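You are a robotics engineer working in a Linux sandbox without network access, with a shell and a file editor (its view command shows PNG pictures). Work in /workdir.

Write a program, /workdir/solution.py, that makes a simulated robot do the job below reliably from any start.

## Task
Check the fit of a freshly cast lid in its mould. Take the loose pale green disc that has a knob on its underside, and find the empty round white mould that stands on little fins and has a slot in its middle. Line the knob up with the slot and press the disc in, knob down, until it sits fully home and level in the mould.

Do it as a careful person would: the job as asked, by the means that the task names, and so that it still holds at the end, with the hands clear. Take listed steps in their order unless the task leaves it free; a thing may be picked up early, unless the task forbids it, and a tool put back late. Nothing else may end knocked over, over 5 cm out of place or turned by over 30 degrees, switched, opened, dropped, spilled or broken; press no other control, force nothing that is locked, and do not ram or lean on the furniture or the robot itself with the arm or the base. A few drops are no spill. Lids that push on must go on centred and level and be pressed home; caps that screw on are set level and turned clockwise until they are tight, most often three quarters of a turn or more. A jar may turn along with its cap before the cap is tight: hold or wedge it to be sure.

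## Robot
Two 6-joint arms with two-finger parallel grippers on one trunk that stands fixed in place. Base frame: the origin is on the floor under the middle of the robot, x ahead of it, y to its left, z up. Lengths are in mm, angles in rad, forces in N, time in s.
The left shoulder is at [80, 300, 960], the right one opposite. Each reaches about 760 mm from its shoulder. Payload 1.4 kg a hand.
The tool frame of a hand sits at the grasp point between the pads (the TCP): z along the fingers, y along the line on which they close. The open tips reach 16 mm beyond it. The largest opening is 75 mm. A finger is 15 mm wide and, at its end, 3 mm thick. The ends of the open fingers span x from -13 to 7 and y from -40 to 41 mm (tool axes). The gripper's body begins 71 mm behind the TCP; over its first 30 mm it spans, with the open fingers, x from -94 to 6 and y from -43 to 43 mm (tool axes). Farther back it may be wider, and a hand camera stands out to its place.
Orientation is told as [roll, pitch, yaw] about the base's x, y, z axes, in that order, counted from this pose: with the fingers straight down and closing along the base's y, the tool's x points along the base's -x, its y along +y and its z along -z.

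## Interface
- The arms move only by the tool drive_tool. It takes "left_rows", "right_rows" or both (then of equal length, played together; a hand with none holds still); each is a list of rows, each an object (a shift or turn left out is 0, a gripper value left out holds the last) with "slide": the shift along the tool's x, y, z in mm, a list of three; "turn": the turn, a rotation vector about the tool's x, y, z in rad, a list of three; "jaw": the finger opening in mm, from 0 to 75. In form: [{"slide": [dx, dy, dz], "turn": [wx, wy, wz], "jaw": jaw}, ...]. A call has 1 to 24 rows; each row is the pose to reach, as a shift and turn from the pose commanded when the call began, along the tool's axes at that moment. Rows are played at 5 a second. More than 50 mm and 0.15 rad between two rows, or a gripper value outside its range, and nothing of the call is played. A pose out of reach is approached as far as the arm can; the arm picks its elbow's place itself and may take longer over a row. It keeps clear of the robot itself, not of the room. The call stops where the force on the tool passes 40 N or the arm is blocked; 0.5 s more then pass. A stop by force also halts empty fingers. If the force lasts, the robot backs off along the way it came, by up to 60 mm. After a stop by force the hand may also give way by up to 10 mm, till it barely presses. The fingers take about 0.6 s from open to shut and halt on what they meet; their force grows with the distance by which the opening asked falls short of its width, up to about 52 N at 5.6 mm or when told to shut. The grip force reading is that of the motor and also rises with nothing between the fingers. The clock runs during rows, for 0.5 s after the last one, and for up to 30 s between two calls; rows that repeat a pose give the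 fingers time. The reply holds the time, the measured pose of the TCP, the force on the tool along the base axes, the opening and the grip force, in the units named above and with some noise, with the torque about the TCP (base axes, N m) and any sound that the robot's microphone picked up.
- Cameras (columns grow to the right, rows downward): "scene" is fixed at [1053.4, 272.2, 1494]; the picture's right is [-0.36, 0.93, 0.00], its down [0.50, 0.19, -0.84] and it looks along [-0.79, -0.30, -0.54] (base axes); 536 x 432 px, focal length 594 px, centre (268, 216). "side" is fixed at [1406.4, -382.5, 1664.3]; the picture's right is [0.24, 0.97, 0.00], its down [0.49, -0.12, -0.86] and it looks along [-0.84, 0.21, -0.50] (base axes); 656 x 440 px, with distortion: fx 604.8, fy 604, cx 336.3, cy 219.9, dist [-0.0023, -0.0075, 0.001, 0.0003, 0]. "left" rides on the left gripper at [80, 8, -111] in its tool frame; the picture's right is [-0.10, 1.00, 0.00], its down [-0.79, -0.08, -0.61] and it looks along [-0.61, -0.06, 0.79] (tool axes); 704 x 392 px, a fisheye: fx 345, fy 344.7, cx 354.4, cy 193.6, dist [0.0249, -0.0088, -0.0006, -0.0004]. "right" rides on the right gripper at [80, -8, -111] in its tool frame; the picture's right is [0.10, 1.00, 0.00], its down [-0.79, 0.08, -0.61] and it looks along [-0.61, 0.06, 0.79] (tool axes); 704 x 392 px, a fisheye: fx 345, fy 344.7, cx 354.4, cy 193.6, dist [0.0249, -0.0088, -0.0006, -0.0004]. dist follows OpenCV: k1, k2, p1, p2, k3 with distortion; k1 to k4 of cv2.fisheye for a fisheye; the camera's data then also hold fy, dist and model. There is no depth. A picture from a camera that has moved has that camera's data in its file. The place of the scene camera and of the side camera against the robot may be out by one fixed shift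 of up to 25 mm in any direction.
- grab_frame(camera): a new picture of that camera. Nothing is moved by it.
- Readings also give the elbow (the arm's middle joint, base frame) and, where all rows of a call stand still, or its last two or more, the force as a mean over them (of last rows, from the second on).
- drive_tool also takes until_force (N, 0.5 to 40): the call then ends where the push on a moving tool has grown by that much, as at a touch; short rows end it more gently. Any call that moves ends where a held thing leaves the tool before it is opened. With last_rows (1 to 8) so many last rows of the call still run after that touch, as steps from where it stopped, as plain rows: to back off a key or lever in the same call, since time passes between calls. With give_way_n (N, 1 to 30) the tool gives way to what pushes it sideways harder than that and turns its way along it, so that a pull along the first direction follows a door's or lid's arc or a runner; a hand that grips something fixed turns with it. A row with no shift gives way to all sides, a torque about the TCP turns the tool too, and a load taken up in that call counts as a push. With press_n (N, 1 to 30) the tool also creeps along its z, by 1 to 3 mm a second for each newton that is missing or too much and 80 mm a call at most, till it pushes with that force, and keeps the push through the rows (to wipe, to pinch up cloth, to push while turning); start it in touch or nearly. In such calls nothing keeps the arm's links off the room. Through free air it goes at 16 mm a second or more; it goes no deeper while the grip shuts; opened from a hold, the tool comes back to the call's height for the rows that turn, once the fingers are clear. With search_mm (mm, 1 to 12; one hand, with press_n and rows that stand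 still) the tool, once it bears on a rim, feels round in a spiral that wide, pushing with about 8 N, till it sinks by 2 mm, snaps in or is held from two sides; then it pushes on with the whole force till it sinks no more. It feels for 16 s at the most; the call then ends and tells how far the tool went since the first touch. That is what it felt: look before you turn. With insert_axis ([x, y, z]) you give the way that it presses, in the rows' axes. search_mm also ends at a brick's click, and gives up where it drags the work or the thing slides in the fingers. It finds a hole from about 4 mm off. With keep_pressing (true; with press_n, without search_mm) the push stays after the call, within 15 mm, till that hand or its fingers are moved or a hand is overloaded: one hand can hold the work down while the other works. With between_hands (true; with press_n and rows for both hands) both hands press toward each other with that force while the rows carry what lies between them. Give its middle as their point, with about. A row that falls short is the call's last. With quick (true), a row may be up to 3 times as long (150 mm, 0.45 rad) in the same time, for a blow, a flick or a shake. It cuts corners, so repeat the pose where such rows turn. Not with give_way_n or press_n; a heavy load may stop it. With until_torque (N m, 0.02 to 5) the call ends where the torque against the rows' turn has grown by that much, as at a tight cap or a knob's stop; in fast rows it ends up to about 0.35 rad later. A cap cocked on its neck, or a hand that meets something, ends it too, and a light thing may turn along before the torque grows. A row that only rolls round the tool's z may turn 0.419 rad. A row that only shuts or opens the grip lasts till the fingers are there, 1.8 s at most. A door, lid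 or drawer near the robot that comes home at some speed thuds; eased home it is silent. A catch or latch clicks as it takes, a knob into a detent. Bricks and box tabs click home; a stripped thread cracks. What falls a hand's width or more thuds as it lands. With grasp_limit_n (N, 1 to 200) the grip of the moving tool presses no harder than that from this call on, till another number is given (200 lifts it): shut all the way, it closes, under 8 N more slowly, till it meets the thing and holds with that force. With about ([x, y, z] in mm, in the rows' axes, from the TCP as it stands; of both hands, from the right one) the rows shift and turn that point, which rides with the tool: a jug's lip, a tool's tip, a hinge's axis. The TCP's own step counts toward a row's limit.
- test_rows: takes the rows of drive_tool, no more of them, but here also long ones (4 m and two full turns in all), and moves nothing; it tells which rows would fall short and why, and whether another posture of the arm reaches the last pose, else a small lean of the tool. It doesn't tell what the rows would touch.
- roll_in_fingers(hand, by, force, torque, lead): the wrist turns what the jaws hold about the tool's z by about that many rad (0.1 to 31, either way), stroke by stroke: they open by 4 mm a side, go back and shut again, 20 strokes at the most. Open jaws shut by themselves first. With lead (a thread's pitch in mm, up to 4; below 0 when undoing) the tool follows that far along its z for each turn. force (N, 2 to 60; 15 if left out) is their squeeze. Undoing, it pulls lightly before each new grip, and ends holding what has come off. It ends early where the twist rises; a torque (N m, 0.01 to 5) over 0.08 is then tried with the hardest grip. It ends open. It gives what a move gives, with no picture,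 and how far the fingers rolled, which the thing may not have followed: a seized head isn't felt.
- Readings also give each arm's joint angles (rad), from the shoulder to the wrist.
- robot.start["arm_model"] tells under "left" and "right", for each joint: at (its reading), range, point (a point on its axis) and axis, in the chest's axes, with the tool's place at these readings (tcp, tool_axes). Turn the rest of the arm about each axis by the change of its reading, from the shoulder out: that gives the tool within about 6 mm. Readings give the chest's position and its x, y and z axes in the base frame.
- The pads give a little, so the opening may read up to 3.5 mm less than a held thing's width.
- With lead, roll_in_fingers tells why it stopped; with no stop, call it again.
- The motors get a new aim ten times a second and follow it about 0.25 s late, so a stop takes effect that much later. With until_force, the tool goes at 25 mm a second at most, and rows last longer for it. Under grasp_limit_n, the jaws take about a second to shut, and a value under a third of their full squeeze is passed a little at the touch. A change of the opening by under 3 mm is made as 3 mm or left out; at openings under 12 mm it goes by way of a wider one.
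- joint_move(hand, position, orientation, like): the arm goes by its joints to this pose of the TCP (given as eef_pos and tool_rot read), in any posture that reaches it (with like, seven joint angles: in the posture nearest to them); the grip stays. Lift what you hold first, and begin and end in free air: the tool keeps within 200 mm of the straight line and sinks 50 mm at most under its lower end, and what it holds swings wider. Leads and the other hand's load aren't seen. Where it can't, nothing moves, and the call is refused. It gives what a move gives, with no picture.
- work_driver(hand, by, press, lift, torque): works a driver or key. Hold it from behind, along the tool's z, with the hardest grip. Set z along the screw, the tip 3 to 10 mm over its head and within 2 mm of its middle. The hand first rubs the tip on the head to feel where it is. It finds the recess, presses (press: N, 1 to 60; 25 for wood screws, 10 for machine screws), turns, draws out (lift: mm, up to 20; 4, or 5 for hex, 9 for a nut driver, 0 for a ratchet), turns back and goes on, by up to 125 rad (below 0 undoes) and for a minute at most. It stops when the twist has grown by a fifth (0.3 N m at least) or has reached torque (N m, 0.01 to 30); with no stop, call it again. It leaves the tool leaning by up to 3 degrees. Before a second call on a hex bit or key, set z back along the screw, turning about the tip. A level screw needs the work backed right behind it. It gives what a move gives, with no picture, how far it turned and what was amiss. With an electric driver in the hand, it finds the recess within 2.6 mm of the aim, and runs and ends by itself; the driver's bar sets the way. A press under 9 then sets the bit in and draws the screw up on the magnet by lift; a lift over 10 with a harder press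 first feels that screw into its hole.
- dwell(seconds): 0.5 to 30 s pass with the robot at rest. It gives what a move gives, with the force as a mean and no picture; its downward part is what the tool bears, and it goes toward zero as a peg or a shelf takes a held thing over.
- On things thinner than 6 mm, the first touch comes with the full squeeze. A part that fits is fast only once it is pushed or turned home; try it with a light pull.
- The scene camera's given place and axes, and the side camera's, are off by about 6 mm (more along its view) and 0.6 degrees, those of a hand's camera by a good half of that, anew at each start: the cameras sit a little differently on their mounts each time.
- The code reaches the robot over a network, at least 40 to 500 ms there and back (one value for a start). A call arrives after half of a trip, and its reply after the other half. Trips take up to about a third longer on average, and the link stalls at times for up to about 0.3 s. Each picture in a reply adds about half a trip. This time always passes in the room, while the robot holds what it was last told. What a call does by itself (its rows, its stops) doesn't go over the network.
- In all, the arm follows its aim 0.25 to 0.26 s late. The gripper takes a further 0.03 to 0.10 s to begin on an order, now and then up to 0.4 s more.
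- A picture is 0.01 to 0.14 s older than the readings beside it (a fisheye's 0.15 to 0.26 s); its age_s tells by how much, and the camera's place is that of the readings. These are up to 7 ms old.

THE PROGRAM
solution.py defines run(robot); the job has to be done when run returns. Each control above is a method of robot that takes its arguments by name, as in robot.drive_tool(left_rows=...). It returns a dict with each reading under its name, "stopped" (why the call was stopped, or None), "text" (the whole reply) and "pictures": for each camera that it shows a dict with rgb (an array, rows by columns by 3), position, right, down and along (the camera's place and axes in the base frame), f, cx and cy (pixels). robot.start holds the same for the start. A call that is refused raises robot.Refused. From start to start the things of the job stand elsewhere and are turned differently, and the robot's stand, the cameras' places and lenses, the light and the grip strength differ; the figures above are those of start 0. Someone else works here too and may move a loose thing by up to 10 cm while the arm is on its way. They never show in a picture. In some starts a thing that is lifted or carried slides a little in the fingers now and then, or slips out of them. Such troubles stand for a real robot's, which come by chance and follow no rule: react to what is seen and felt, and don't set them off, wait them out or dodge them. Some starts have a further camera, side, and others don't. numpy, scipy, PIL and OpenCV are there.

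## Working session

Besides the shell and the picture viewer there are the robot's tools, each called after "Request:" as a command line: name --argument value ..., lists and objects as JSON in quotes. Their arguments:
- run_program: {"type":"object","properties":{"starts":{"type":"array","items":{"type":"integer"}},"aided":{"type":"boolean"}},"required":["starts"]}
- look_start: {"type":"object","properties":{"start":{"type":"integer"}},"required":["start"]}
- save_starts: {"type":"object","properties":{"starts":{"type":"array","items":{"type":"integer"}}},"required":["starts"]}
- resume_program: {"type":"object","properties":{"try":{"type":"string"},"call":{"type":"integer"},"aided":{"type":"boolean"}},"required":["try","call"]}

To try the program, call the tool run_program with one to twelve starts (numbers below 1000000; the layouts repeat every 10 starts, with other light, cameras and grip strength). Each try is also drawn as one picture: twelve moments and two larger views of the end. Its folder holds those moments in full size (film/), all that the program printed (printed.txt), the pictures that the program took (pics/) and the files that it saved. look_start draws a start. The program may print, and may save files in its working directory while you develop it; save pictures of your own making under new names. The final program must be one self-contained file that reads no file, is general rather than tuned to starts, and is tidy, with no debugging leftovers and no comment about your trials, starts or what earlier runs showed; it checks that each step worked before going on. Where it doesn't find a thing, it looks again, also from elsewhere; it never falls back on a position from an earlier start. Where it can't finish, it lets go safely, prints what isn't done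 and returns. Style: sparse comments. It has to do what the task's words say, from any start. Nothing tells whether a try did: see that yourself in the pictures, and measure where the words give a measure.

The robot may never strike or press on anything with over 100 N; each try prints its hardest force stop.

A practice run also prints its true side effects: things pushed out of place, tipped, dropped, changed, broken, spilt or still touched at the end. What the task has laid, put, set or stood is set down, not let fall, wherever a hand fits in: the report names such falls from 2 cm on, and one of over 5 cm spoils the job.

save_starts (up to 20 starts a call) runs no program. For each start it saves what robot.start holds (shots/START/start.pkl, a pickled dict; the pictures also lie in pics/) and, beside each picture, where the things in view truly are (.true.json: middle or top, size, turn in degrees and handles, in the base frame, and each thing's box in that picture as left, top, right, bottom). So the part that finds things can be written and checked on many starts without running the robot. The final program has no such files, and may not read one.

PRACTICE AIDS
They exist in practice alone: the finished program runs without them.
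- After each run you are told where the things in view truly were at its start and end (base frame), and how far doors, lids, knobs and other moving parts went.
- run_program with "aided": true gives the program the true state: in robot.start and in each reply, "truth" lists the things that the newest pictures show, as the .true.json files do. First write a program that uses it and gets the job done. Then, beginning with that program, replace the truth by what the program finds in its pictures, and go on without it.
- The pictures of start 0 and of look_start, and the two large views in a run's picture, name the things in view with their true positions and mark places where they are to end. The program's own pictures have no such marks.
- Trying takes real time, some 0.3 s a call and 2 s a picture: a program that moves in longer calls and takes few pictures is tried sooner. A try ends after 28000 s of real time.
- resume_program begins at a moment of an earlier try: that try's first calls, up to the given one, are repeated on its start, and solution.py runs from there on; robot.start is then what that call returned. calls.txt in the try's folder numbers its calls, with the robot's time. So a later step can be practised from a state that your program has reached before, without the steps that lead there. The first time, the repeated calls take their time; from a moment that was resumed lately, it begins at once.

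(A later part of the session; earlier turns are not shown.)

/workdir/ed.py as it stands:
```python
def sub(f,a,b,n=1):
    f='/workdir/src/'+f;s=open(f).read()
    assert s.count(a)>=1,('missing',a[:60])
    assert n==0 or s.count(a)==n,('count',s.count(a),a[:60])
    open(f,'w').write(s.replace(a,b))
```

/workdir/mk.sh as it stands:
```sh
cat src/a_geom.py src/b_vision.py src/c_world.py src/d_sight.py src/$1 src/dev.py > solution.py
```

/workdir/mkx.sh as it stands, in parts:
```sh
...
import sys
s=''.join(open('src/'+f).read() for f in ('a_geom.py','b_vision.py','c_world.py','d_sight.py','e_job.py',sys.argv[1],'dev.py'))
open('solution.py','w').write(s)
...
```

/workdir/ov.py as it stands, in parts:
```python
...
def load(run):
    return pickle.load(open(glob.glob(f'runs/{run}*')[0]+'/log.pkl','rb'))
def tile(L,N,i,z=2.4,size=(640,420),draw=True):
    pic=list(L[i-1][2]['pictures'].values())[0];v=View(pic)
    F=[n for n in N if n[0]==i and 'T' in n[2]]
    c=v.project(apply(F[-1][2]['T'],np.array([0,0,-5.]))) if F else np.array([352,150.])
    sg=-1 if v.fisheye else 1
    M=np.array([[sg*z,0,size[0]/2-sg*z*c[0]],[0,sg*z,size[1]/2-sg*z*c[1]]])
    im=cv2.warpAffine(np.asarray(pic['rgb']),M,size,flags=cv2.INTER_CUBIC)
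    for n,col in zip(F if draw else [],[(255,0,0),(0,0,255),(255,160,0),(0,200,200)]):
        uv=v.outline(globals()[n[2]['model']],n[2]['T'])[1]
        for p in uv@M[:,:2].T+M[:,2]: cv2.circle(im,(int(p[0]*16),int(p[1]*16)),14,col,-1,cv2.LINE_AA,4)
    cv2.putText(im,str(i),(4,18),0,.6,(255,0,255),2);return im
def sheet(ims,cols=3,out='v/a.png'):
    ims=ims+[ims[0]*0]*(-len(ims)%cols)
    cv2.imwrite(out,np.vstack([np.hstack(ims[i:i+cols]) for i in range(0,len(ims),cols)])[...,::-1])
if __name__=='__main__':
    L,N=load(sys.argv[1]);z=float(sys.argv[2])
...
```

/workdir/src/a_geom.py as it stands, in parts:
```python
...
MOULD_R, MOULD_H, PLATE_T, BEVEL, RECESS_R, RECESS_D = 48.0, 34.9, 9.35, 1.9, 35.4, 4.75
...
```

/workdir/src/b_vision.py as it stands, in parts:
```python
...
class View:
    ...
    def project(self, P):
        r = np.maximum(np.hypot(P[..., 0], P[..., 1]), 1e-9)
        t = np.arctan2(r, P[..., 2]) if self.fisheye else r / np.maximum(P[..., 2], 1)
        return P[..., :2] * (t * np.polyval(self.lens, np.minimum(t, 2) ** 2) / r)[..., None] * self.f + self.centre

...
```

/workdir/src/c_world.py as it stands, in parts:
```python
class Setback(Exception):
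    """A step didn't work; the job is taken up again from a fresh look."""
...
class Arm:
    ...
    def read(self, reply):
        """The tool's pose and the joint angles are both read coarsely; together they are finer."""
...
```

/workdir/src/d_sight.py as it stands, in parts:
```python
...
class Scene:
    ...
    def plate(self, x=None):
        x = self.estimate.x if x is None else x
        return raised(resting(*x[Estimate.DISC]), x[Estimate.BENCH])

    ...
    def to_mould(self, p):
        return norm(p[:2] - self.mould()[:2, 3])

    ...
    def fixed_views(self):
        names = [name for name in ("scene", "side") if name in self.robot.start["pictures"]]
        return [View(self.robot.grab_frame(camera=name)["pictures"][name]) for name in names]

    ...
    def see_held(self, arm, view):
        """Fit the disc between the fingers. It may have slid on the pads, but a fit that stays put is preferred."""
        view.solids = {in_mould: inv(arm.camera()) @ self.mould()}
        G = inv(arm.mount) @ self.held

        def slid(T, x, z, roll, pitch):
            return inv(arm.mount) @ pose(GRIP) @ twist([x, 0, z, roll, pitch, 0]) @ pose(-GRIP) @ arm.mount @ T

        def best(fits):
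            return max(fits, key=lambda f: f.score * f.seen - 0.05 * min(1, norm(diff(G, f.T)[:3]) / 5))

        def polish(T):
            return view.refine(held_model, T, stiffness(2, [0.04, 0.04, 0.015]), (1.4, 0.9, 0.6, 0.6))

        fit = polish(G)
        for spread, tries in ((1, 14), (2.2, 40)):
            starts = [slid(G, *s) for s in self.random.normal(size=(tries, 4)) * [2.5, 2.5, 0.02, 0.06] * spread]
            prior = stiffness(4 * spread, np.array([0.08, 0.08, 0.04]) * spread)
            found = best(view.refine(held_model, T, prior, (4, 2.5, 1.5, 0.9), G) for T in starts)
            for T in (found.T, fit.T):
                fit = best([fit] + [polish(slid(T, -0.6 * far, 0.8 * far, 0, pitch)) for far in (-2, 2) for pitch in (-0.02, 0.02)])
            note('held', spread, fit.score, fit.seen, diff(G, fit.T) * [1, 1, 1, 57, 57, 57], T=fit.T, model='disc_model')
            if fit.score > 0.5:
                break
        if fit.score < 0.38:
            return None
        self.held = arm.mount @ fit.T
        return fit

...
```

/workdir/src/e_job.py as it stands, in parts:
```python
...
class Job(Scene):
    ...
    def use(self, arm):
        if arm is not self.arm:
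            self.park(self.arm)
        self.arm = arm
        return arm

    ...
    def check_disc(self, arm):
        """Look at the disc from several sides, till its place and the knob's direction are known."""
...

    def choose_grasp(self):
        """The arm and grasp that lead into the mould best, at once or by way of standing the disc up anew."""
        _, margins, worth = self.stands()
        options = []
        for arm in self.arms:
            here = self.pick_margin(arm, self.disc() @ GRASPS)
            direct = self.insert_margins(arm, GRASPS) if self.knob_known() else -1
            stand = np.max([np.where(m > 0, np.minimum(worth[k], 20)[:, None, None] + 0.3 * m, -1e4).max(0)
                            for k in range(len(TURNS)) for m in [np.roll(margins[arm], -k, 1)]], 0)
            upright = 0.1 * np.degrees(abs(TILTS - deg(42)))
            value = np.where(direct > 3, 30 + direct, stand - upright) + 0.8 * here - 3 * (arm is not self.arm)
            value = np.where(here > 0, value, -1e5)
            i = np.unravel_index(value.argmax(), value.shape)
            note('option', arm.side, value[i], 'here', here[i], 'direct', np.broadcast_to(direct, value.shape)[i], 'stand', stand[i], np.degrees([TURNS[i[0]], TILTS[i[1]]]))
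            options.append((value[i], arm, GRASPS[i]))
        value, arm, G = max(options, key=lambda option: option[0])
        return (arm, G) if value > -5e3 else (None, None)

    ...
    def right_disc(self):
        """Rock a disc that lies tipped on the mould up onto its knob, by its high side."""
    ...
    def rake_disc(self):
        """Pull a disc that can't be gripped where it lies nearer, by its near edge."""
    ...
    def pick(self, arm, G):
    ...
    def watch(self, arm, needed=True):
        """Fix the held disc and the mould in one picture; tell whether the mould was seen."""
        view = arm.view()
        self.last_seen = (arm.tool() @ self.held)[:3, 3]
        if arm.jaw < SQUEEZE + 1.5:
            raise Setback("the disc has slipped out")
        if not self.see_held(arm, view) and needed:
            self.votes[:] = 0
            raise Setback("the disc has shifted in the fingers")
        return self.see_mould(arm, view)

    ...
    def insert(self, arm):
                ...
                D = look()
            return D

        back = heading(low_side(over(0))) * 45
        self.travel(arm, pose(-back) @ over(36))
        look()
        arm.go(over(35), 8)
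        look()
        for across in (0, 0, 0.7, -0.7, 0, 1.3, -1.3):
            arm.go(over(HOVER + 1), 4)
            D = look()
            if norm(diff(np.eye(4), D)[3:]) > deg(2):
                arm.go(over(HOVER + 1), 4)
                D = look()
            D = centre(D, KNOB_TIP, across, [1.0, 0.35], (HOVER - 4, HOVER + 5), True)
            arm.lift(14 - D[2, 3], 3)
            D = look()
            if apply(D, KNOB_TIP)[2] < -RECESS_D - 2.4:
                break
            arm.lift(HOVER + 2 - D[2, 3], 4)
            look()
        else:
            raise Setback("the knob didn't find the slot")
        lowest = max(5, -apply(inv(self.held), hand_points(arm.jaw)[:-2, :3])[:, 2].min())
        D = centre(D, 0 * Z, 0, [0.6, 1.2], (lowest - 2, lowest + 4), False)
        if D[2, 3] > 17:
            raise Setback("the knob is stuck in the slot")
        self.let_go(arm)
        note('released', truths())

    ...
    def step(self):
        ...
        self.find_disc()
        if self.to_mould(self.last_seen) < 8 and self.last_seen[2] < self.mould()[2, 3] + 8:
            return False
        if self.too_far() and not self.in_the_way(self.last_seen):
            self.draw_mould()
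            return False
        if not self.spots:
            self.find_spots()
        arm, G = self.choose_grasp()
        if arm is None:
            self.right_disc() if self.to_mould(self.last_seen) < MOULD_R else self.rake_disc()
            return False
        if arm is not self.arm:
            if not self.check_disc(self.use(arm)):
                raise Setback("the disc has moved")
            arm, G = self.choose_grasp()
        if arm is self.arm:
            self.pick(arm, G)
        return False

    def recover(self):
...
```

```bash
cd /workdir && python3 - <<'E'
from ed import sub
sub('d_sight.py','if fit.score > 0.5:\n                break','if fit.score > 0.6:\n                break')
sub('e_job.py','''    def choose_grasp(self):''','''    def choose_grasp(self, arms):''')
sub('e_job.py','''        options = []
        for arm in self.arms:
            here =''','''        options = []
        for arm in arms:
            here =''')
sub('e_job.py','''        arm, G = self.choose_grasp()
        if arm is None:
            self.right_disc() if self.to_mould(self.last_seen) < MOULD_R else self.rake_disc()
            return False
        if arm is not self.arm:
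            if not self.check_disc(self.use(arm)):
                raise Setback("the disc has moved")
            arm, G = self.choose_grasp()
        if arm is self.arm:
            self.pick(arm, G)
        return False
''','''        arm, G = self.choose_grasp(self.arms)
        if arm is not None and arm is not self.arm:
            if not self.check_disc(self.use(arm)):
                raise Setback("the disc has moved")
            arm, G = self.choose_grasp([arm])
        if arm is not None:
            self.pick(arm, G)
        elif self.to_mould(self.plate()[:3, 3]) < MOULD_R:
            self.right_disc()
        else:
            self.rake_disc()
        return False
''')
sub('e_job.py','''        for across in (0, 0, 0.7, -0.7, 0, 1.3, -1.3):''','''        for across in (0, 0, 0.8, -0.8, 0):''')
sub('e_job.py','''        else:
            raise Setback("the knob didn't find the slot")''','''        else:
            self.votes[:] = 0
            raise Setback("the knob didn't find the slot")''')
E
sh mk.sh e_job.py; (python3 t_held2.py 0 >/tmp/r1.txt & python3 t_held2.py 1 >/tmp/r2.txt; wait); grep -v "018_start62" /tmp/r1.txt /tmp/r2.txt
```

```text
/tmp/r1.txt:018_start66 70 slide [ 9. -0.] 0.47 [ 0.4 -0.1 -1.7  2.   2.4 -0.5]
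/tmp/r1.txt:[[0.01 0.   0.   0.   0.   0.   0.55]
/tmp/r1.txt: [0.22 0.1  0.08 0.03 0.03 0.37 0.67]
/tmp/r1.txt: [0.42 0.42 0.19 0.09 0.12 1.5  0.73]
/tmp/r1.txt: [7.51 2.25 1.06 0.66 1.97 3.72 0.77]] [0.02 0.08] 59 0.34455351544117646
/tmp/r2.txt:018_start61 37 seq 0.54 [-2.2 -0.3  1.5  0.3  0.8 -0. ]
/tmp/r2.txt:018_start65 120 seq 0.5 [-0.2  1.   0.3  0.1  0.1  0.4]
/tmp/r2.txt:018_start65 122 seq 0.54 [-0.2  1.2  0.3  0.1  0.   0.5]
/tmp/r2.txt:[[0.   0.   0.   0.   0.   0.   0.45]
/tmp/r2.txt: [0.12 0.16 0.03 0.02 0.01 0.4  0.67]
/tmp/r2.txt: [0.36 0.42 0.17 0.07 0.06 1.74 0.74]
/tmp/r2.txt: [2.22 1.15 1.52 1.37 0.81 3.38 0.78]] [0.03 0.09] 61 0.39706665900564964
```

Request:
run_program --starts '[75,85,95,81,84,86,87,88]' --aided true

```text
start 75: the program ran to its end; ended at 231 s after 104 calls; force stops 0; side effects: none; picture: runs/020_start75/film.png
truly, at the start (base frame, mm): knobbed disc casting middle [559.0, -280.0, 913.0], turned 172.0 degrees; mould knob small top [582.0, 148.0, 930.0], turned -22.0 degrees; finishing drawer middle [603.0, -340.0, 775.0], slid to 0.0 (shut 0.0, open 360.0); small finned lid mould middle [582.0, 148.0, 917.0], turned -22.0 degrees; mould drawer middle [603.0, 240.0, 775.0], slid to 0.0 (shut 0.0, open 360.0); ink pad middle [699.0, 355.0, 907.0], turned -90.0 degrees; thank-you card middle [705.0, 225.0, 900.0], turned -96.0 degrees
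truly, at the end (base frame, mm): knobbed disc casting middle [582.0, 148.0, 922.0], turned -23.0 degrees; mould knob small top [582.0, 148.0, 930.0], turned -22.0 degrees; small finned lid mould middle [582.0, 148.0, 917.0], turned -22.0 degrees; finishing drawer middle [603.0, -340.0, 775.0], slid to 0.0 (shut 0.0, open 360.0); mould drawer middle [603.0, 240.0, 775.0], slid to 0.0 (shut 0.0, open 360.0)
truly, parts that move: finishing drawer slides from 0 (shut) to 360 (open) mm: 0 at the start, 0 to 0 on the way, 0 at the end; mould drawer slides from 0 (shut) to 360 (open) mm: 0 at the start, 0 to 0 on the way, 0 at the end; ink pad lid turns from 0 (shut) to 180 (open) degrees: 180 at the start, 180 to 180 on the way, 180 at the end; fourth pin of the small stand slides from -10 (shut) to 15 (open) mm: 0 at the start, 0 to 0 on the way, 0 at the end; vibrator switch turns from 0 (shut) to 50 (open) degrees: -0 at the start, -0 to -0 on the way, -0 at the end; vibrating plate slides from -2 (shut) to 5 (open) mm: 0 at the start, 0 to 0 on the way, 0 at the end; vibration dial turns from 0 (shut) to 120 (open) degrees: 0 at the start, 0 to 0 on the way, 0 at the end; large candle wick turns from -85 (shut) to 68 (open) degrees: 0 at the start, 0 to 0 on the way, 0 at the end
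The disc sits home and level in the mould.

start 85: the program ran to its end; ended at 235 s after 97 calls; force stops 0; side effects: none; picture: runs/020_start85/film.png
truly, at the start (base frame, mm): knobbed disc casting middle [559.0, -280.0, 913.0], turned 172.0 degrees; mould knob small top [582.0, 148.0, 930.0], turned -22.0 degrees; small finned lid mould middle [582.0, 148.0, 917.0], turned -22.0 degrees; finishing drawer middle [603.0, -340.0, 775.0], slid to 0.0 (shut 0.0, open 360.0); mould drawer middle [603.0, 240.0, 775.0], slid to 0.0 (shut 0.0, open 360.0); ink pad middle [699.0, 355.0, 907.0], turned -90.0 degrees; thank-you card middle [705.0, 225.0, 900.0], turned -96.0 degrees
truly, at the end (base frame, mm): knobbed disc casting middle [581.0, 148.0, 922.0], turned -21.0 degrees; mould knob small top [581.0, 148.0, 930.0], turned -22.0 degrees; small finned lid mould middle [581.0, 148.0, 917.0], turned -22.0 degrees; finishing drawer middle [603.0, -340.0, 775.0], slid to 0.0 (shut 0.0, open 360.0); mould drawer middle [603.0, 240.0, 775.0], slid to 0.0 (shut 0.0, open 360.0)
truly, parts that move: finishing drawer slides from 0 (shut) to 360 (open) mm: 0 at the start, 0 to 0 on the way, 0 at the end; mould drawer slides from 0 (shut) to 360 (open) mm: 0 at the start, 0 to 0 on the way, 0 at the end; ink pad lid turns from 0 (shut) to 180 (open) degrees: 180 at the start, 180 to 180 on the way, 180 at the end; vibrator switch turns from 0 (shut) to 50 (open) degrees: -0 at the start, -0 to -0 on the way, -0 at the end; vibrating plate slides from -2 (shut) to 5 (open) mm: 0 at the start, 0 to 0 on the way, 0 at the end; vibration dial turns from 0 (shut) to 120 (open) degrees: 0 at the start, 0 to 0 on the way, 0 at the end; small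 candle wick turns from -85 (shut) to 68 (open) degrees: 0 at the start, 0 to 0 on the way, 0 at the end; large candle wick turns from -85 (shut) to 68 (open) degrees: 0 at the start, 0 to 0 on the way, 0 at the end
The disc sits home and level in the mould.

start 95: the program ran to its end; ended at 238 s after 105 calls; force stops 0; side effects: none; picture: runs/020_start95/film.png
truly, at the start (base frame, mm): knobbed disc casting middle [559.0, -280.0, 913.0], turned 172.0 degrees; mould knob small top [582.0, 148.0, 930.0], turned -22.0 degrees; finishing drawer middle [603.0, -340.0, 775.0], slid to 0.0 (shut 0.0, open 360.0); small finned lid mould middle [582.0, 148.0, 917.0], turned -22.0 degrees; mould drawer middle [603.0, 240.0, 775.0], slid to 0.0 (shut 0.0, open 360.0); ink pad middle [699.0, 355.0, 907.0], turned -90.0 degrees; thank-you card middle [705.0, 225.0, 900.0], turned -96.0 degrees
truly, at the end (base frame, mm): knobbed disc casting middle [582.0, 148.0, 922.0], turned 160.0 degrees; mould knob small top [582.0, 148.0, 930.0], turned -21.0 degrees; small finned lid mould middle [582.0, 148.0, 917.0], turned -21.0 degrees; finishing drawer middle [603.0, -340.0, 775.0], slid to 0.0 (shut 0.0, open 360.0); mould drawer middle [603.0, 240.0, 775.0], slid to 0.0 (shut 0.0, open 360.0)
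truly, parts that move: finishing drawer slides from 0 (shut) to 360 (open) mm: 0 at the start, 0 to 0 on the way, 0 at the end; mould drawer slides from 0 (shut) to 360 (open) mm: 0 at the start, 0 to 0 on the way, 0 at the end; ink pad lid turns from 0 (shut) to 180 (open) degrees: 180 at the start, 180 to 180 on the way, 180 at the end; vibrator switch turns from 0 (shut) to 50 (open) degrees: -0 at the start, -0 to -0 on the way, -0 at the end; vibrating plate slides from -2 (shut) to 5 (open) mm: 0 at the start, 0 to 0 on the way, 0 at the end; vibration dial turns from 0 (shut) to 120 (open) degrees: 0 at the start, 0 to 0 on the way, 0 at the end; small candle wick turns from -85 (shut) to 68 (open) degrees: 0 at the start, 0 to 0 on the way, 0 at the end; small stand spiral plate turns from -25 (shut) to 40 (open) degrees: 0 at the start, 0 to 0 on the way, 0 at the end
The disc sits home and level in the mould.

start 81: the program ran to its end; ended at 268 s after 114 calls; force stops 0; side effects: none; picture: runs/020_start81/film.png
truly, at the start (base frame, mm): knobbed disc casting middle [636.0, -148.0, 913.0], turned -138.0 degrees; mould knob small top [552.0, 138.0, 930.0], turned 171.0 degrees; small finned lid mould middle [552.0, 138.0, 917.0], turned 171.0 degrees; mould drawer middle [553.0, 290.0, 775.0], slid to 0.0 (shut 0.0, open 360.0); thank-you card middle [655.0, 275.0, 900.0], turned -96.0 degrees; ink pad middle [649.0, 405.0, 907.0], turned -90.0 degrees; vibrator switch middle [625.0, -570.0, 929.0], turned to -0.0 degrees (shut 0.0, open 50.0); vibration dial middle [627.0, -622.0, 934.0], turned to 0.0 degrees (shut 0.0, open 120.0); finishing drawer middle [553.0, -290.0, 775.0], slid to 0.0 (shut 0.0, open 360.0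); ink pad lid middle [722.0, 405.0, 903.0], turned to 180.0 degrees (shut 0.0, open 180.0)
truly, at the end (base frame, mm): knobbed disc casting middle [552.0, 138.0, 922.0], turned 170.0 degrees; mould knob small top [552.0, 138.0, 930.0], turned 171.0 degrees; small finned lid mould middle [552.0, 138.0, 917.0], turned 171.0 degrees; mould drawer middle [553.0, 290.0, 775.0], slid to 0.0 (shut 0.0, open 360.0); finishing drawer middle [553.0, -290.0, 775.0], slid to 0.0 (shut 0.0, open 360.0); thank-you card middle [655.0, 275.0, 900.0], turned -96.0 degrees; ink pad middle [649.0, 405.0, 907.0], turned -90.0 degrees
truly, parts that move: mould drawer slides from 0 (shut) to 360 (open) mm: 0 at the start, 0 to 0 on the way, 0 at the end; vibrator switch turns from 0 (shut) to 50 (open) degrees: -0 at the start, -0 to -0 on the way, -0 at the end; vibration dial turns from 0 (shut) to 120 (open) degrees: 0 at the start, 0 to 0 on the way, 0 at the end; finishing drawer slides from 0 (shut) to 360 (open) mm: 0 at the start, 0 to 0 on the way, 0 at the end; ink pad lid turns from 0 (shut) to 180 (open) degrees: 180 at the start, 180 to 180 on the way, 180 at the end; vibrating plate slides from -2 (shut) to 5 (open) mm: 0 at the start, 0 to 0 on the way, 0 at the end; small candle wick turns from -85 (shut) to 68 (open) degrees: 0 at the start, 0 to 0 on the way, 0 at the end; first pin of the small stand slides from -10 (shut) to 15 (open) mm: 0 at the start, 0 to 0 on the way, 0 at the end
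Setback: the disc has moved
The disc sits home and level in the mould.

start 84: the program ran to its end; ended at 166 s after 73 calls; force stops 0; side effects: none; picture: runs/020_start84/film.png
truly, at the start (base frame, mm): knobbed disc casting middle [544.0, -61.0, 913.0], turned -62.0 degrees; mould knob small top [593.0, 141.0, 930.0], turned -90.0 degrees; small finned lid mould middle [593.0, 141.0, 917.0], turned -90.0 degrees; mould drawer middle [553.0, 290.0, 775.0], slid to 0.0 (shut 0.0, open 360.0); thank-you card middle [655.0, 275.0, 900.0], turned -96.0 degrees; ink pad middle [649.0, 405.0, 907.0], turned -90.0 degrees; vibrator switch middle [625.0, -570.0, 929.0], turned to -0.0 degrees (shut 0.0, open 50.0); vibration dial middle [627.0, -622.0, 934.0], turned to 0.0 degrees (shut 0.0, open 120.0); finishing drawer middle [553.0, -290.0, 775.0], slid to 0.0 (shut 0.0, open 360.0); ink pad lid middle [722.0, 405.0, 903.0], turned to 180.0 degrees (shut 0.0, open 180.0)
truly, at the end (base frame, mm): knobbed disc casting middle [593.0, 141.0, 922.0], turned -89.0 degrees; mould knob small top [593.0, 141.0, 930.0], turned -90.0 degrees; finishing drawer middle [553.0, -290.0, 775.0], slid to 0.0 (shut 0.0, open 360.0); small finned lid mould middle [593.0, 141.0, 917.0], turned -90.0 degrees; mould drawer middle [553.0, 290.0, 775.0], slid to 0.0 (shut 0.0, open 360.0); thank-you card middle [655.0, 275.0, 900.0], turned -96.0 degrees; ink pad middle [649.0, 405.0, 907.0], turned -90.0 degrees
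truly, parts that move: mould drawer slides from 0 (shut) to 360 (open) mm: 0 at the start, 0 to 0 on the way, 0 at the end; vibrator switch turns from 0 (shut) to 50 (open) degrees: -0 at the start, -0 to -0 on the way, -0 at the end; vibration dial turns from 0 (shut) to 120 (open) degrees: 0 at the start, 0 to 0 on the way, 0 at the end; finishing drawer slides from 0 (shut) to 360 (open) mm: 0 at the start, 0 to 0 on the way, 0 at the end; ink pad lid turns from 0 (shut) to 180 (open) degrees: 180 at the start, 180 to 180 on the way, 180 at the end; fourth pin of the small stand slides from -10 (shut) to 15 (open) mm: 0 at the start, 0 to 0 on the way, 0 at the end; first pin of the small stand slides from -10 (shut) to 15 (open) mm: 0 at the start, 0 to 0 on the way, 0 at the end; small candle wick turns from -85 (shut) to 68 (open) degrees: 0 at the start, 0 to 0 on the way, 0 at the end
The disc sits home and level in the mould.

start 86: the program ran to its end; ended at 288 s after 123 calls; force stops 0; side effects: none; picture: runs/020_start86/film.png
truly, at the start (base frame, mm): knobbed disc casting middle [498.0, -103.0, 913.0], turned -79.0 degrees; mould knob small top [598.0, 243.0, 930.0], turned -132.0 degrees; small finned lid mould middle [598.0, 243.0, 917.0], turned -132.0 degrees; mould drawer middle [603.0, 390.0, 775.0], slid to 0.0 (shut 0.0, open 360.0); finishing drawer middle [603.0, -190.0, 775.0], slid to 0.0 (shut 0.0, open 360.0); thank-you card middle [705.0, 375.0, 900.0], turned -96.0 degrees; vibrator switch middle [675.0, -470.0, 929.0], turned to -0.0 degrees (shut 0.0, open 50.0); vibration dial middle [677.0, -522.0, 934.0], turned to 0.0 degrees (shut 0.0, open 120.0); ink pad middle [699.0, 505.0, 907.0], turned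 -90.0 degrees
truly, at the end (base frame, mm): knobbed disc casting middle [599.0, 243.0, 922.0], turned 47.0 degrees; mould knob small top [599.0, 243.0, 930.0], turned -132.0 degrees; small finned lid mould middle [599.0, 243.0, 917.0], turned -132.0 degrees; mould drawer middle [603.0, 390.0, 775.0], slid to 0.0 (shut 0.0, open 360.0); finishing drawer middle [603.0, -190.0, 775.0], slid to 0.0 (shut 0.0, open 360.0)
truly, parts that move: mould drawer slides from 0 (shut) to 360 (open) mm: 0 at the start, 0 to 0 on the way, 0 at the end; finishing drawer slides from 0 (shut) to 360 (open) mm: 0 at the start, 0 to 0 on the way, 0 at the end; vibrator switch turns from 0 (shut) to 50 (open) degrees: -0 at the start, -0 to -0 on the way, -0 at the end; vibration dial turns from 0 (shut) to 120 (open) degrees: 0 at the start, 0 to 0 on the way, 0 at the end; ink pad lid turns from 0 (shut) to 180 (open) degrees: 180 at the start, 180 to 180 on the way, 180 at the end; vibrating plate slides from -2 (shut) to 5 (open) mm: 0 at the start, 0 to 0 on the way, 0 at the end
Setback: the disc has moved
The disc sits home and level in the mould.

start 87: the program ran to its end; ended at 153 s after 74 calls; force stops 0; side effects: none; picture: runs/020_start87/film.png
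truly, at the start (base frame, mm): knobbed disc casting middle [604.0, -153.0, 913.0], turned -155.0 degrees; mould knob small top [604.0, 35.0, 930.0], turned 145.0 degrees; finishing drawer middle [603.0, -340.0, 775.0], slid to 0.0 (shut 0.0, open 360.0); mould drawer middle [603.0, 240.0, 775.0], slid to 0.0 (shut 0.0, open 360.0); ink pad middle [699.0, 355.0, 907.0], turned -90.0 degrees; small finned lid mould middle [604.0, 35.0, 917.0], turned 145.0 degrees; thank-you card middle [705.0, 225.0, 900.0], turned -96.0 degrees
truly, at the end (base frame, mm): knobbed disc casting middle [604.0, 35.0, 922.0], turned 146.0 degrees; mould knob small top [604.0, 35.0, 930.0], turned 145.0 degrees; finishing drawer middle [603.0, -340.0, 775.0], slid to 0.0 (shut 0.0, open 360.0); mould drawer middle [603.0, 240.0, 775.0], slid to 0.0 (shut 0.0, open 360.0); small finned lid mould middle [604.0, 35.0, 917.0], turned 145.0 degrees
truly, parts that move: finishing drawer slides from 0 (shut) to 360 (open) mm: 0 at the start, 0 to 0 on the way, 0 at the end; mould drawer slides from 0 (shut) to 360 (open) mm: 0 at the start, 0 to 0 on the way, 0 at the end; ink pad lid turns from 0 (shut) to 180 (open) degrees: 180 at the start, 180 to 180 on the way, 180 at the end; fourth pin of the small stand slides from -10 (shut) to 15 (open) mm: 0 at the start, 0 to 0 on the way, 0 at the end; first pin of the small stand slides from -10 (shut) to 15 (open) mm: 0 at the start, 0 to 0 on the way, 0 at the end; vibrator switch turns from 0 (shut) to 50 (open) degrees: -0 at the start, -0 to -0 on the way, -0 at the end
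The disc sits home and level in the mould.

start 88: the program ran to its end; ended at 142 s after 62 calls; force stops 0; side effects: none; picture: runs/020_start88/film.png
truly, at the start (base frame, mm): knobbed disc casting middle [481.0, -140.0, 913.0], turned 106.0 degrees; mould knob small top [444.0, 51.0, 930.0], turned 73.0 degrees; small finned lid mould middle [444.0, 51.0, 917.0], turned 73.0 degrees; mould drawer middle [553.0, 240.0, 775.0], slid to 0.0 (shut 0.0, open 360.0); ink pad middle [649.0, 355.0, 907.0], turned -90.0 degrees; thank-you card middle [655.0, 225.0, 900.0], turned -96.0 degrees; ink pad lid middle [722.0, 355.0, 903.0], turned to 180.0 degrees (shut 0.0, open 180.0); finishing drawer middle [553.0, -340.0, 775.0], slid to 0.0 (shut 0.0, open 360.0); gift box lid middle [675.0, 510.0, 910.0], turned -87.0 degrees; vibrator switch middle [625.0, -620.0, 929.0], turned to -0.0 degrees (shut 0.0, open 50.0)
truly, at the end (base frame, mm): knobbed disc casting middle [445.0, 51.0, 922.0], turned 71.0 degrees; mould knob small top [444.0, 51.0, 930.0], turned 73.0 degrees; small finned lid mould middle [444.0, 51.0, 917.0], turned 73.0 degrees; mould drawer middle [553.0, 240.0, 775.0], slid to 0.0 (shut 0.0, open 360.0); finishing drawer middle [553.0, -340.0, 775.0], slid to 0.0 (shut 0.0, open 360.0); ink pad middle [649.0, 355.0, 907.0], turned -90.0 degrees; thank-you card middle [655.0, 225.0, 900.0], turned -96.0 degrees
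truly, parts that move: mould drawer slides from 0 (shut) to 360 (open) mm: 0 at the start, 0 to 0 on the way, 0 at the end; ink pad lid turns from 0 (shut) to 180 (open) degrees: 180 at the start, 180 to 180 on the way, 180 at the end; finishing drawer slides from 0 (shut) to 360 (open) mm: 0 at the start, 0 to 0 on the way, 0 at the end; vibrator switch turns from 0 (shut) to 50 (open) degrees: -0 at the start, -0 to -0 on the way, -0 at the end; small candle wick turns from -85 (shut) to 68 (open) degrees: 0 at the start, 0 to 0 on the way, 0 at the end
The disc sits home and level in the mould.
```

```bash
cd /workdir; python3 ev.py 020 | cut -c1-400; grep -h -B4 "SETBACK" runs/020_start8[16]/notes.txt | cut -c1-170; ls runs/020_start81; cat runs/020_start81/printed.txt | head; grep -L side runs/0*/calls.txt | head -3; python3 - <<'E'
import glob,pickle
for d in sorted(glob.glob('runs/02[0]*')+glob.glob('runs/01[89]*')):
    import os
    print(d[5:], any('side' in f for f in os.listdir(d+'/pics')), end='; ')
E
```

```text
020_start75 105 rel 12 slid 17 side 43:stoo(913,0) 94:rele(922,0) 100:rubb
020_start81 115 rel 7 slid 12 side 24:MOVED72/t34 27:SB[the disc has moved] 57:stoo(913,0) 103:rele(922,0) 109:rubb
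020_start84 74 rel 6 slid 7 side 62:rele(922,0) 68:rubb
020_start85 98 rel 5 slid 10 side 46:stoo(913,0) 87:rele(922,0) 93:rubb
020_start86 124 rel 8 slid 13 side 14:MOVED68/t34 49:stoo(913,0) 64:SB[the disc has moved] 112:rele(922,0) 118:rubb
020_start87 75 rel 12 slid 13 side 63:rele(922,0) 69:rubb
020_start88 63 rel 7 slid 8 side 51:rele(922,0) 57:rubb
020_start95 106 rel 9 slid 14 side 14:MOVED74/t34 47:stoo(913,0) 94:rele(922,0) 100:rubb
24 option right 36.50 here 15.00 direct -146.57 stand 24.50 [215.  42.]
25 moved right 13 [ 1.  5. -1.  3.  0. -0.] jaw 75.00
26 plate_model score 0.16 seen 0.91 px 12.00 odd 75.45 [ 3.02 24.26 26.52  0.73 -5.38  0.77]
27 moved right 8 [  1. -10.   1.  -3.  -1.   5.] jaw 75.00
27 SETBACK the disc has moved TRUTH [613.0, -216.0, 912.0] 141.0 34 | [552.0, 138.0, 930.0] 81.0
--
63 moved left 17 [ -1.  -1.   8. -13.   1.   1.] jaw 75.00
64 mould_model score 0.56 seen 0.77 px 9.42 odd 0.45 [-0.72 -2.38  0.36  0.24  0.17  0.27]
64 patch [502.44 -45.27 924.81] score 0.35 tilt 6.98 z 906.44 False
64 patch [644.1   63.93 924.81] score 0.43 tilt 3.11 z 925.16 False
64 SETBACK the disc has moved TRUTH [514.0, -45.0, 913.0] 70.0 0 | [598.0, 243.0, 930.0] 138.0
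calls.txt
film
film.png
log.pkl
notes.txt
pics
printed.txt
solution.py
Setback: the disc has moved
The disc sits home and level in the mould.
runs/002_start0/calls.txt
runs/003_start10/calls.txt
runs/003_start13/calls.txt
018_start60 True; 018_start61 True; 018_start62 True; 018_start63 True; 018_start64 True; 018_start65 True; 018_start66 True; 018_start67 True; 018_start68 True; 018_start69 True; 019_start63 True; 019_start70 True; 019_start71 True; 019_start72 True; 019_start73 True; 019_start74 True; 019_start75 True; 019_start76 True; 019_start77 True; 019_start78 True; 019_start79 True; 020_start75 True; 020_start81 True; 020_start84 True; 020_start85 True; 020_start86 True; 020_start87 True; 020_start88 True; 020_start95 True; 
```

```bash
cd /workdir && awk '$1>=49 && $1<=70' runs/020_start86/notes.txt | cut -c1-150; python3 - <<'E'
exec(open('ov.py').read().split("if __name__")[0])
L,N=load('020_start86')
ims=[]
for i in (60,62,64,66):
    if L[i-1][0]!='grab_frame': print(i,L[i-1][0]);continue
    im=np.asarray(list(L[i-1][2]['pictures'].values())[0]['rgb'])[::-1,::-1].copy();cv2.putText(im,str(i),(4,18),0,.6,(255,0,255),2);ims.append(im)
sheet(ims,2)
E
```

```text
49 moved right 8 [ 1. -0. -6.  9.  1. -6.] jaw 75.00
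49 stood TRUTH [514.0, -45.0, 913.0] 70.0 0 | [598.0, 243.0, 930.0] 138.0
51 moved right 25 [-1. -3.  2. -1.  2.  2.] jaw 75.00
52 mould_model score 0.68 seen 0.53 px 8.02 odd 0.40 [-1.48  2.49  0.12 -0.21  0.17  0.04]
52 patch [511.69 -49.08 924.87] score 0.72 tilt 0.57 z 925.54 True
52 plate_model score 0.72 seen 1.00 px 22.39 odd 0.91 [ 0.03  0.04  0.63  0.45 -0.17 -0.  ]
52 spin 0.00 0.00 False
53 moved right 17 [-1.  2. -6.  9.  1.  5.] jaw 75.00
54 mould_model score 0.59 seen 0.97 px 6.48 odd 1.06 [-0.27 -1.96 -0.68 -0.5  -0.19  0.32]
54 plate_model score 0.75 seen 1.00 px 4.43 odd 0.44 [-0.13 -0.58 -0.03  0.31 -0.02  0.01]
54 spin 70.19 8.56 True
56 moved right 29 [-1.  0.  9. -9.  1. -1.] jaw 75.00
57 mould_model score 0.63 seen 1.00 px 9.07 odd 2.21 [ 1.65 -2.72  1.55 -0.86  0.01 -0.5 ]
57 plate_model score 0.81 seen 1.00 px 4.22 odd 0.70 [-0.69 -0.85  0.55 -0.09 -0.28 -0.04]
57 spin 70.04 22.90 True
57 option left 53.84 here 15.00 direct 14.84 stand 24.50 [215.  42.]
57 option right 36.50 here 15.00 direct -298.82 stand 24.50 [ 0. 42.]
59 moved right 26 [ 0.  3.  5. -1. -1. -1.] jaw 75.00
61 moved left 22 [ 1. -3. -4.  5.  1. -7.] jaw 75.00
62 mould_model score 0.61 seen 0.26 px 10.36 odd 2.53 [-0.33  0.7   1.34  1.49  0.45 -0.4 ]
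62 patch [492.79 -29.8  925.04] score 0.31 tilt 6.11 z 912.62 False
63 moved left 17 [ -1.  -1.   8. -13.   1.   1.] jaw 75.00
64 mould_model score 0.56 seen 0.77 px 9.42 odd 0.45 [-0.72 -2.38  0.36  0.24  0.17  0.27]
64 patch [502.44 -45.27 924.81] score 0.35 tilt 6.98 z 906.44 False
64 patch [644.1   63.93 924.81] score 0.43 tilt 3.11 z 925.16 False
64 SETBACK the disc has moved TRUTH [514.0, -45.0, 913.0] 70.0 0 | [598.0, 243.0, 930.0] 138.0
66 moved left 24 [ 5. -2. -3. -4. -0. -6.] jaw 75.00
67 moved right 16 [ 2.  4. -3.  2. -0. -0.] jaw 75.00
68 mould_model score 0.68 seen 0.62 px 9.40 odd 0.23 [-0.54  3.84  0.3   0.04 -0.26 -0.42]
68 patch [511.46 -50.3  924.64] score 0.71 tilt 0.44 z 925.13 True
68 plate_model score 0.71 seen 1.00 px 21.64 odd 0.45 [ 0.05  0.04  0.44  0.37 -0.02 -0.05]
68 spin 0.00 0.00 False
69 moved right 17 [-2. -1. -1. -4.  1.  1.] jaw 75.00
70 mould_model score 0.58 seen 0.97 px 6.79 odd 1.49 [ 2.41 -3.98 -0.21 -0.55 -0.24  0.58]
70 plate_model score 0.79 seen 1.00 px 4.24 odd 0.50 [-0.25  0.3  -0.13  0.35 -0.11 -0.  ]
70 spin 70.10 8.46 True
60 drive_tool
66 drive_tool
```

View /workdir/v/a.png

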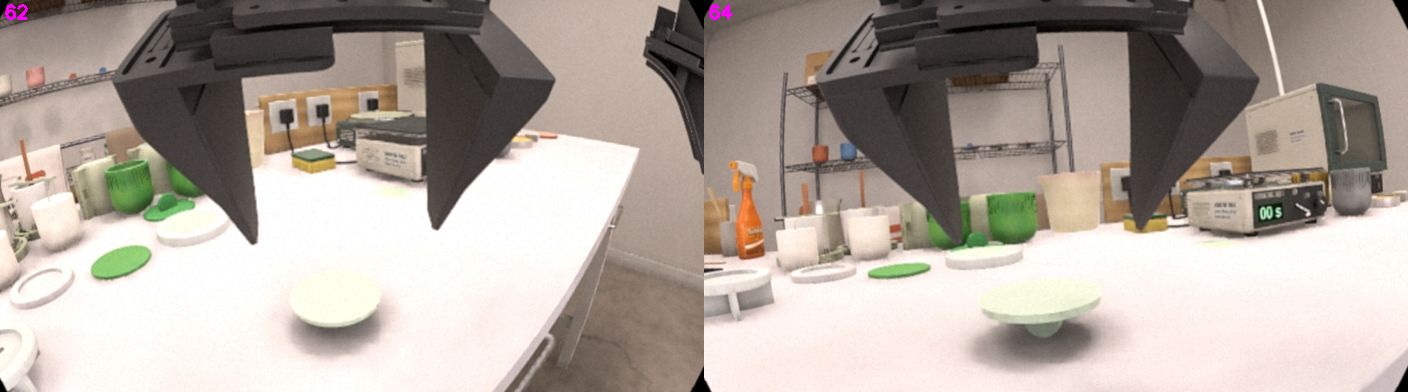

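```bash
cd /workdir && python3 - <<'E'
exec(open('ov.py').read().split("if __name__")[0])
L,N=load('020_start86')
ims=[]
for i in (62,64):
    v=View(list(L[i-1][2]['pictures'].values())[0])
    N1=[n for n in N if n[1].startswith('patch') and n[0]==i][:1]
    ims.append(tile(L,N1,i,3,(500,300)))
    g=np.uint8(np.clip(v.green*1500+60,0,255));m=(v.green>0.04)&(v.green<0.25)
    L2={i-1:(0,0,{'pictures':{'a':dict(list(L[i-1][2]['pictures'].values())[0],rgb=np.dstack([g,np.maximum(g,np.uint8(m*255)),g]))}})}
    ims.append(tile(L2,N1,i,3,(500,300),False))
    c=np.int32(v.project(N1[0][2]['T'][:3,3]));print(v.rgb[c[1]+8,c[0]],v.green[c[1]+8,c[0]],np.median(v.rgb[v.tones[...,0]>=np.percentile(v.tones[...,0],75)],axis=0))
sheet(ims,2)
E
grep -n "patch" runs/020_start86/notes.txt | cut -c1-110 | tail -12
```

```text
[252. 252. 232.] 0.034852028 [255. 254. 251.]
[108. 116. 101.] 0.098409414 [255. 246. 240.]
17:12 patch [724.12 591.83 926.44] score 0.56 tilt 34.85 z 933.88 False
18:12 patch [768.84  95.9  926.44] score 0.46 tilt 33.62 z 924.64 False
19:12 patch [ 510.17 -100.91  926.44] score 0.84 tilt 0.70 z 931.08 True
20:12 patch [ 702.07 -312.17  926.44] score 0.26 tilt 33.51 z 927.56 True
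23:14 patch [ 495.66 -107.87  926.12] score 0.70 tilt 0.44 z 926.80 True
30:19 patch [508.67 -49.77 926.09] score 0.65 tilt 32.81 z 924.16 True
74:52 patch [511.69 -49.08 924.87] score 0.72 tilt 0.57 z 925.54 True
90:62 patch [492.79 -29.8  925.04] score 0.31 tilt 6.11 z 912.62 False
93:64 patch [502.44 -45.27 924.81] score 0.35 tilt 6.98 z 906.44 False
94:64 patch [644.1   63.93 924.81] score 0.43 tilt 3.11 z 925.16 False
99:68 patch [511.46 -50.3  924.64] score 0.71 tilt 0.44 z 925.13 True
115:78 patch [511.71 -46.61 924.8 ] score 0.65 tilt 0.59 z 928.27 True
```

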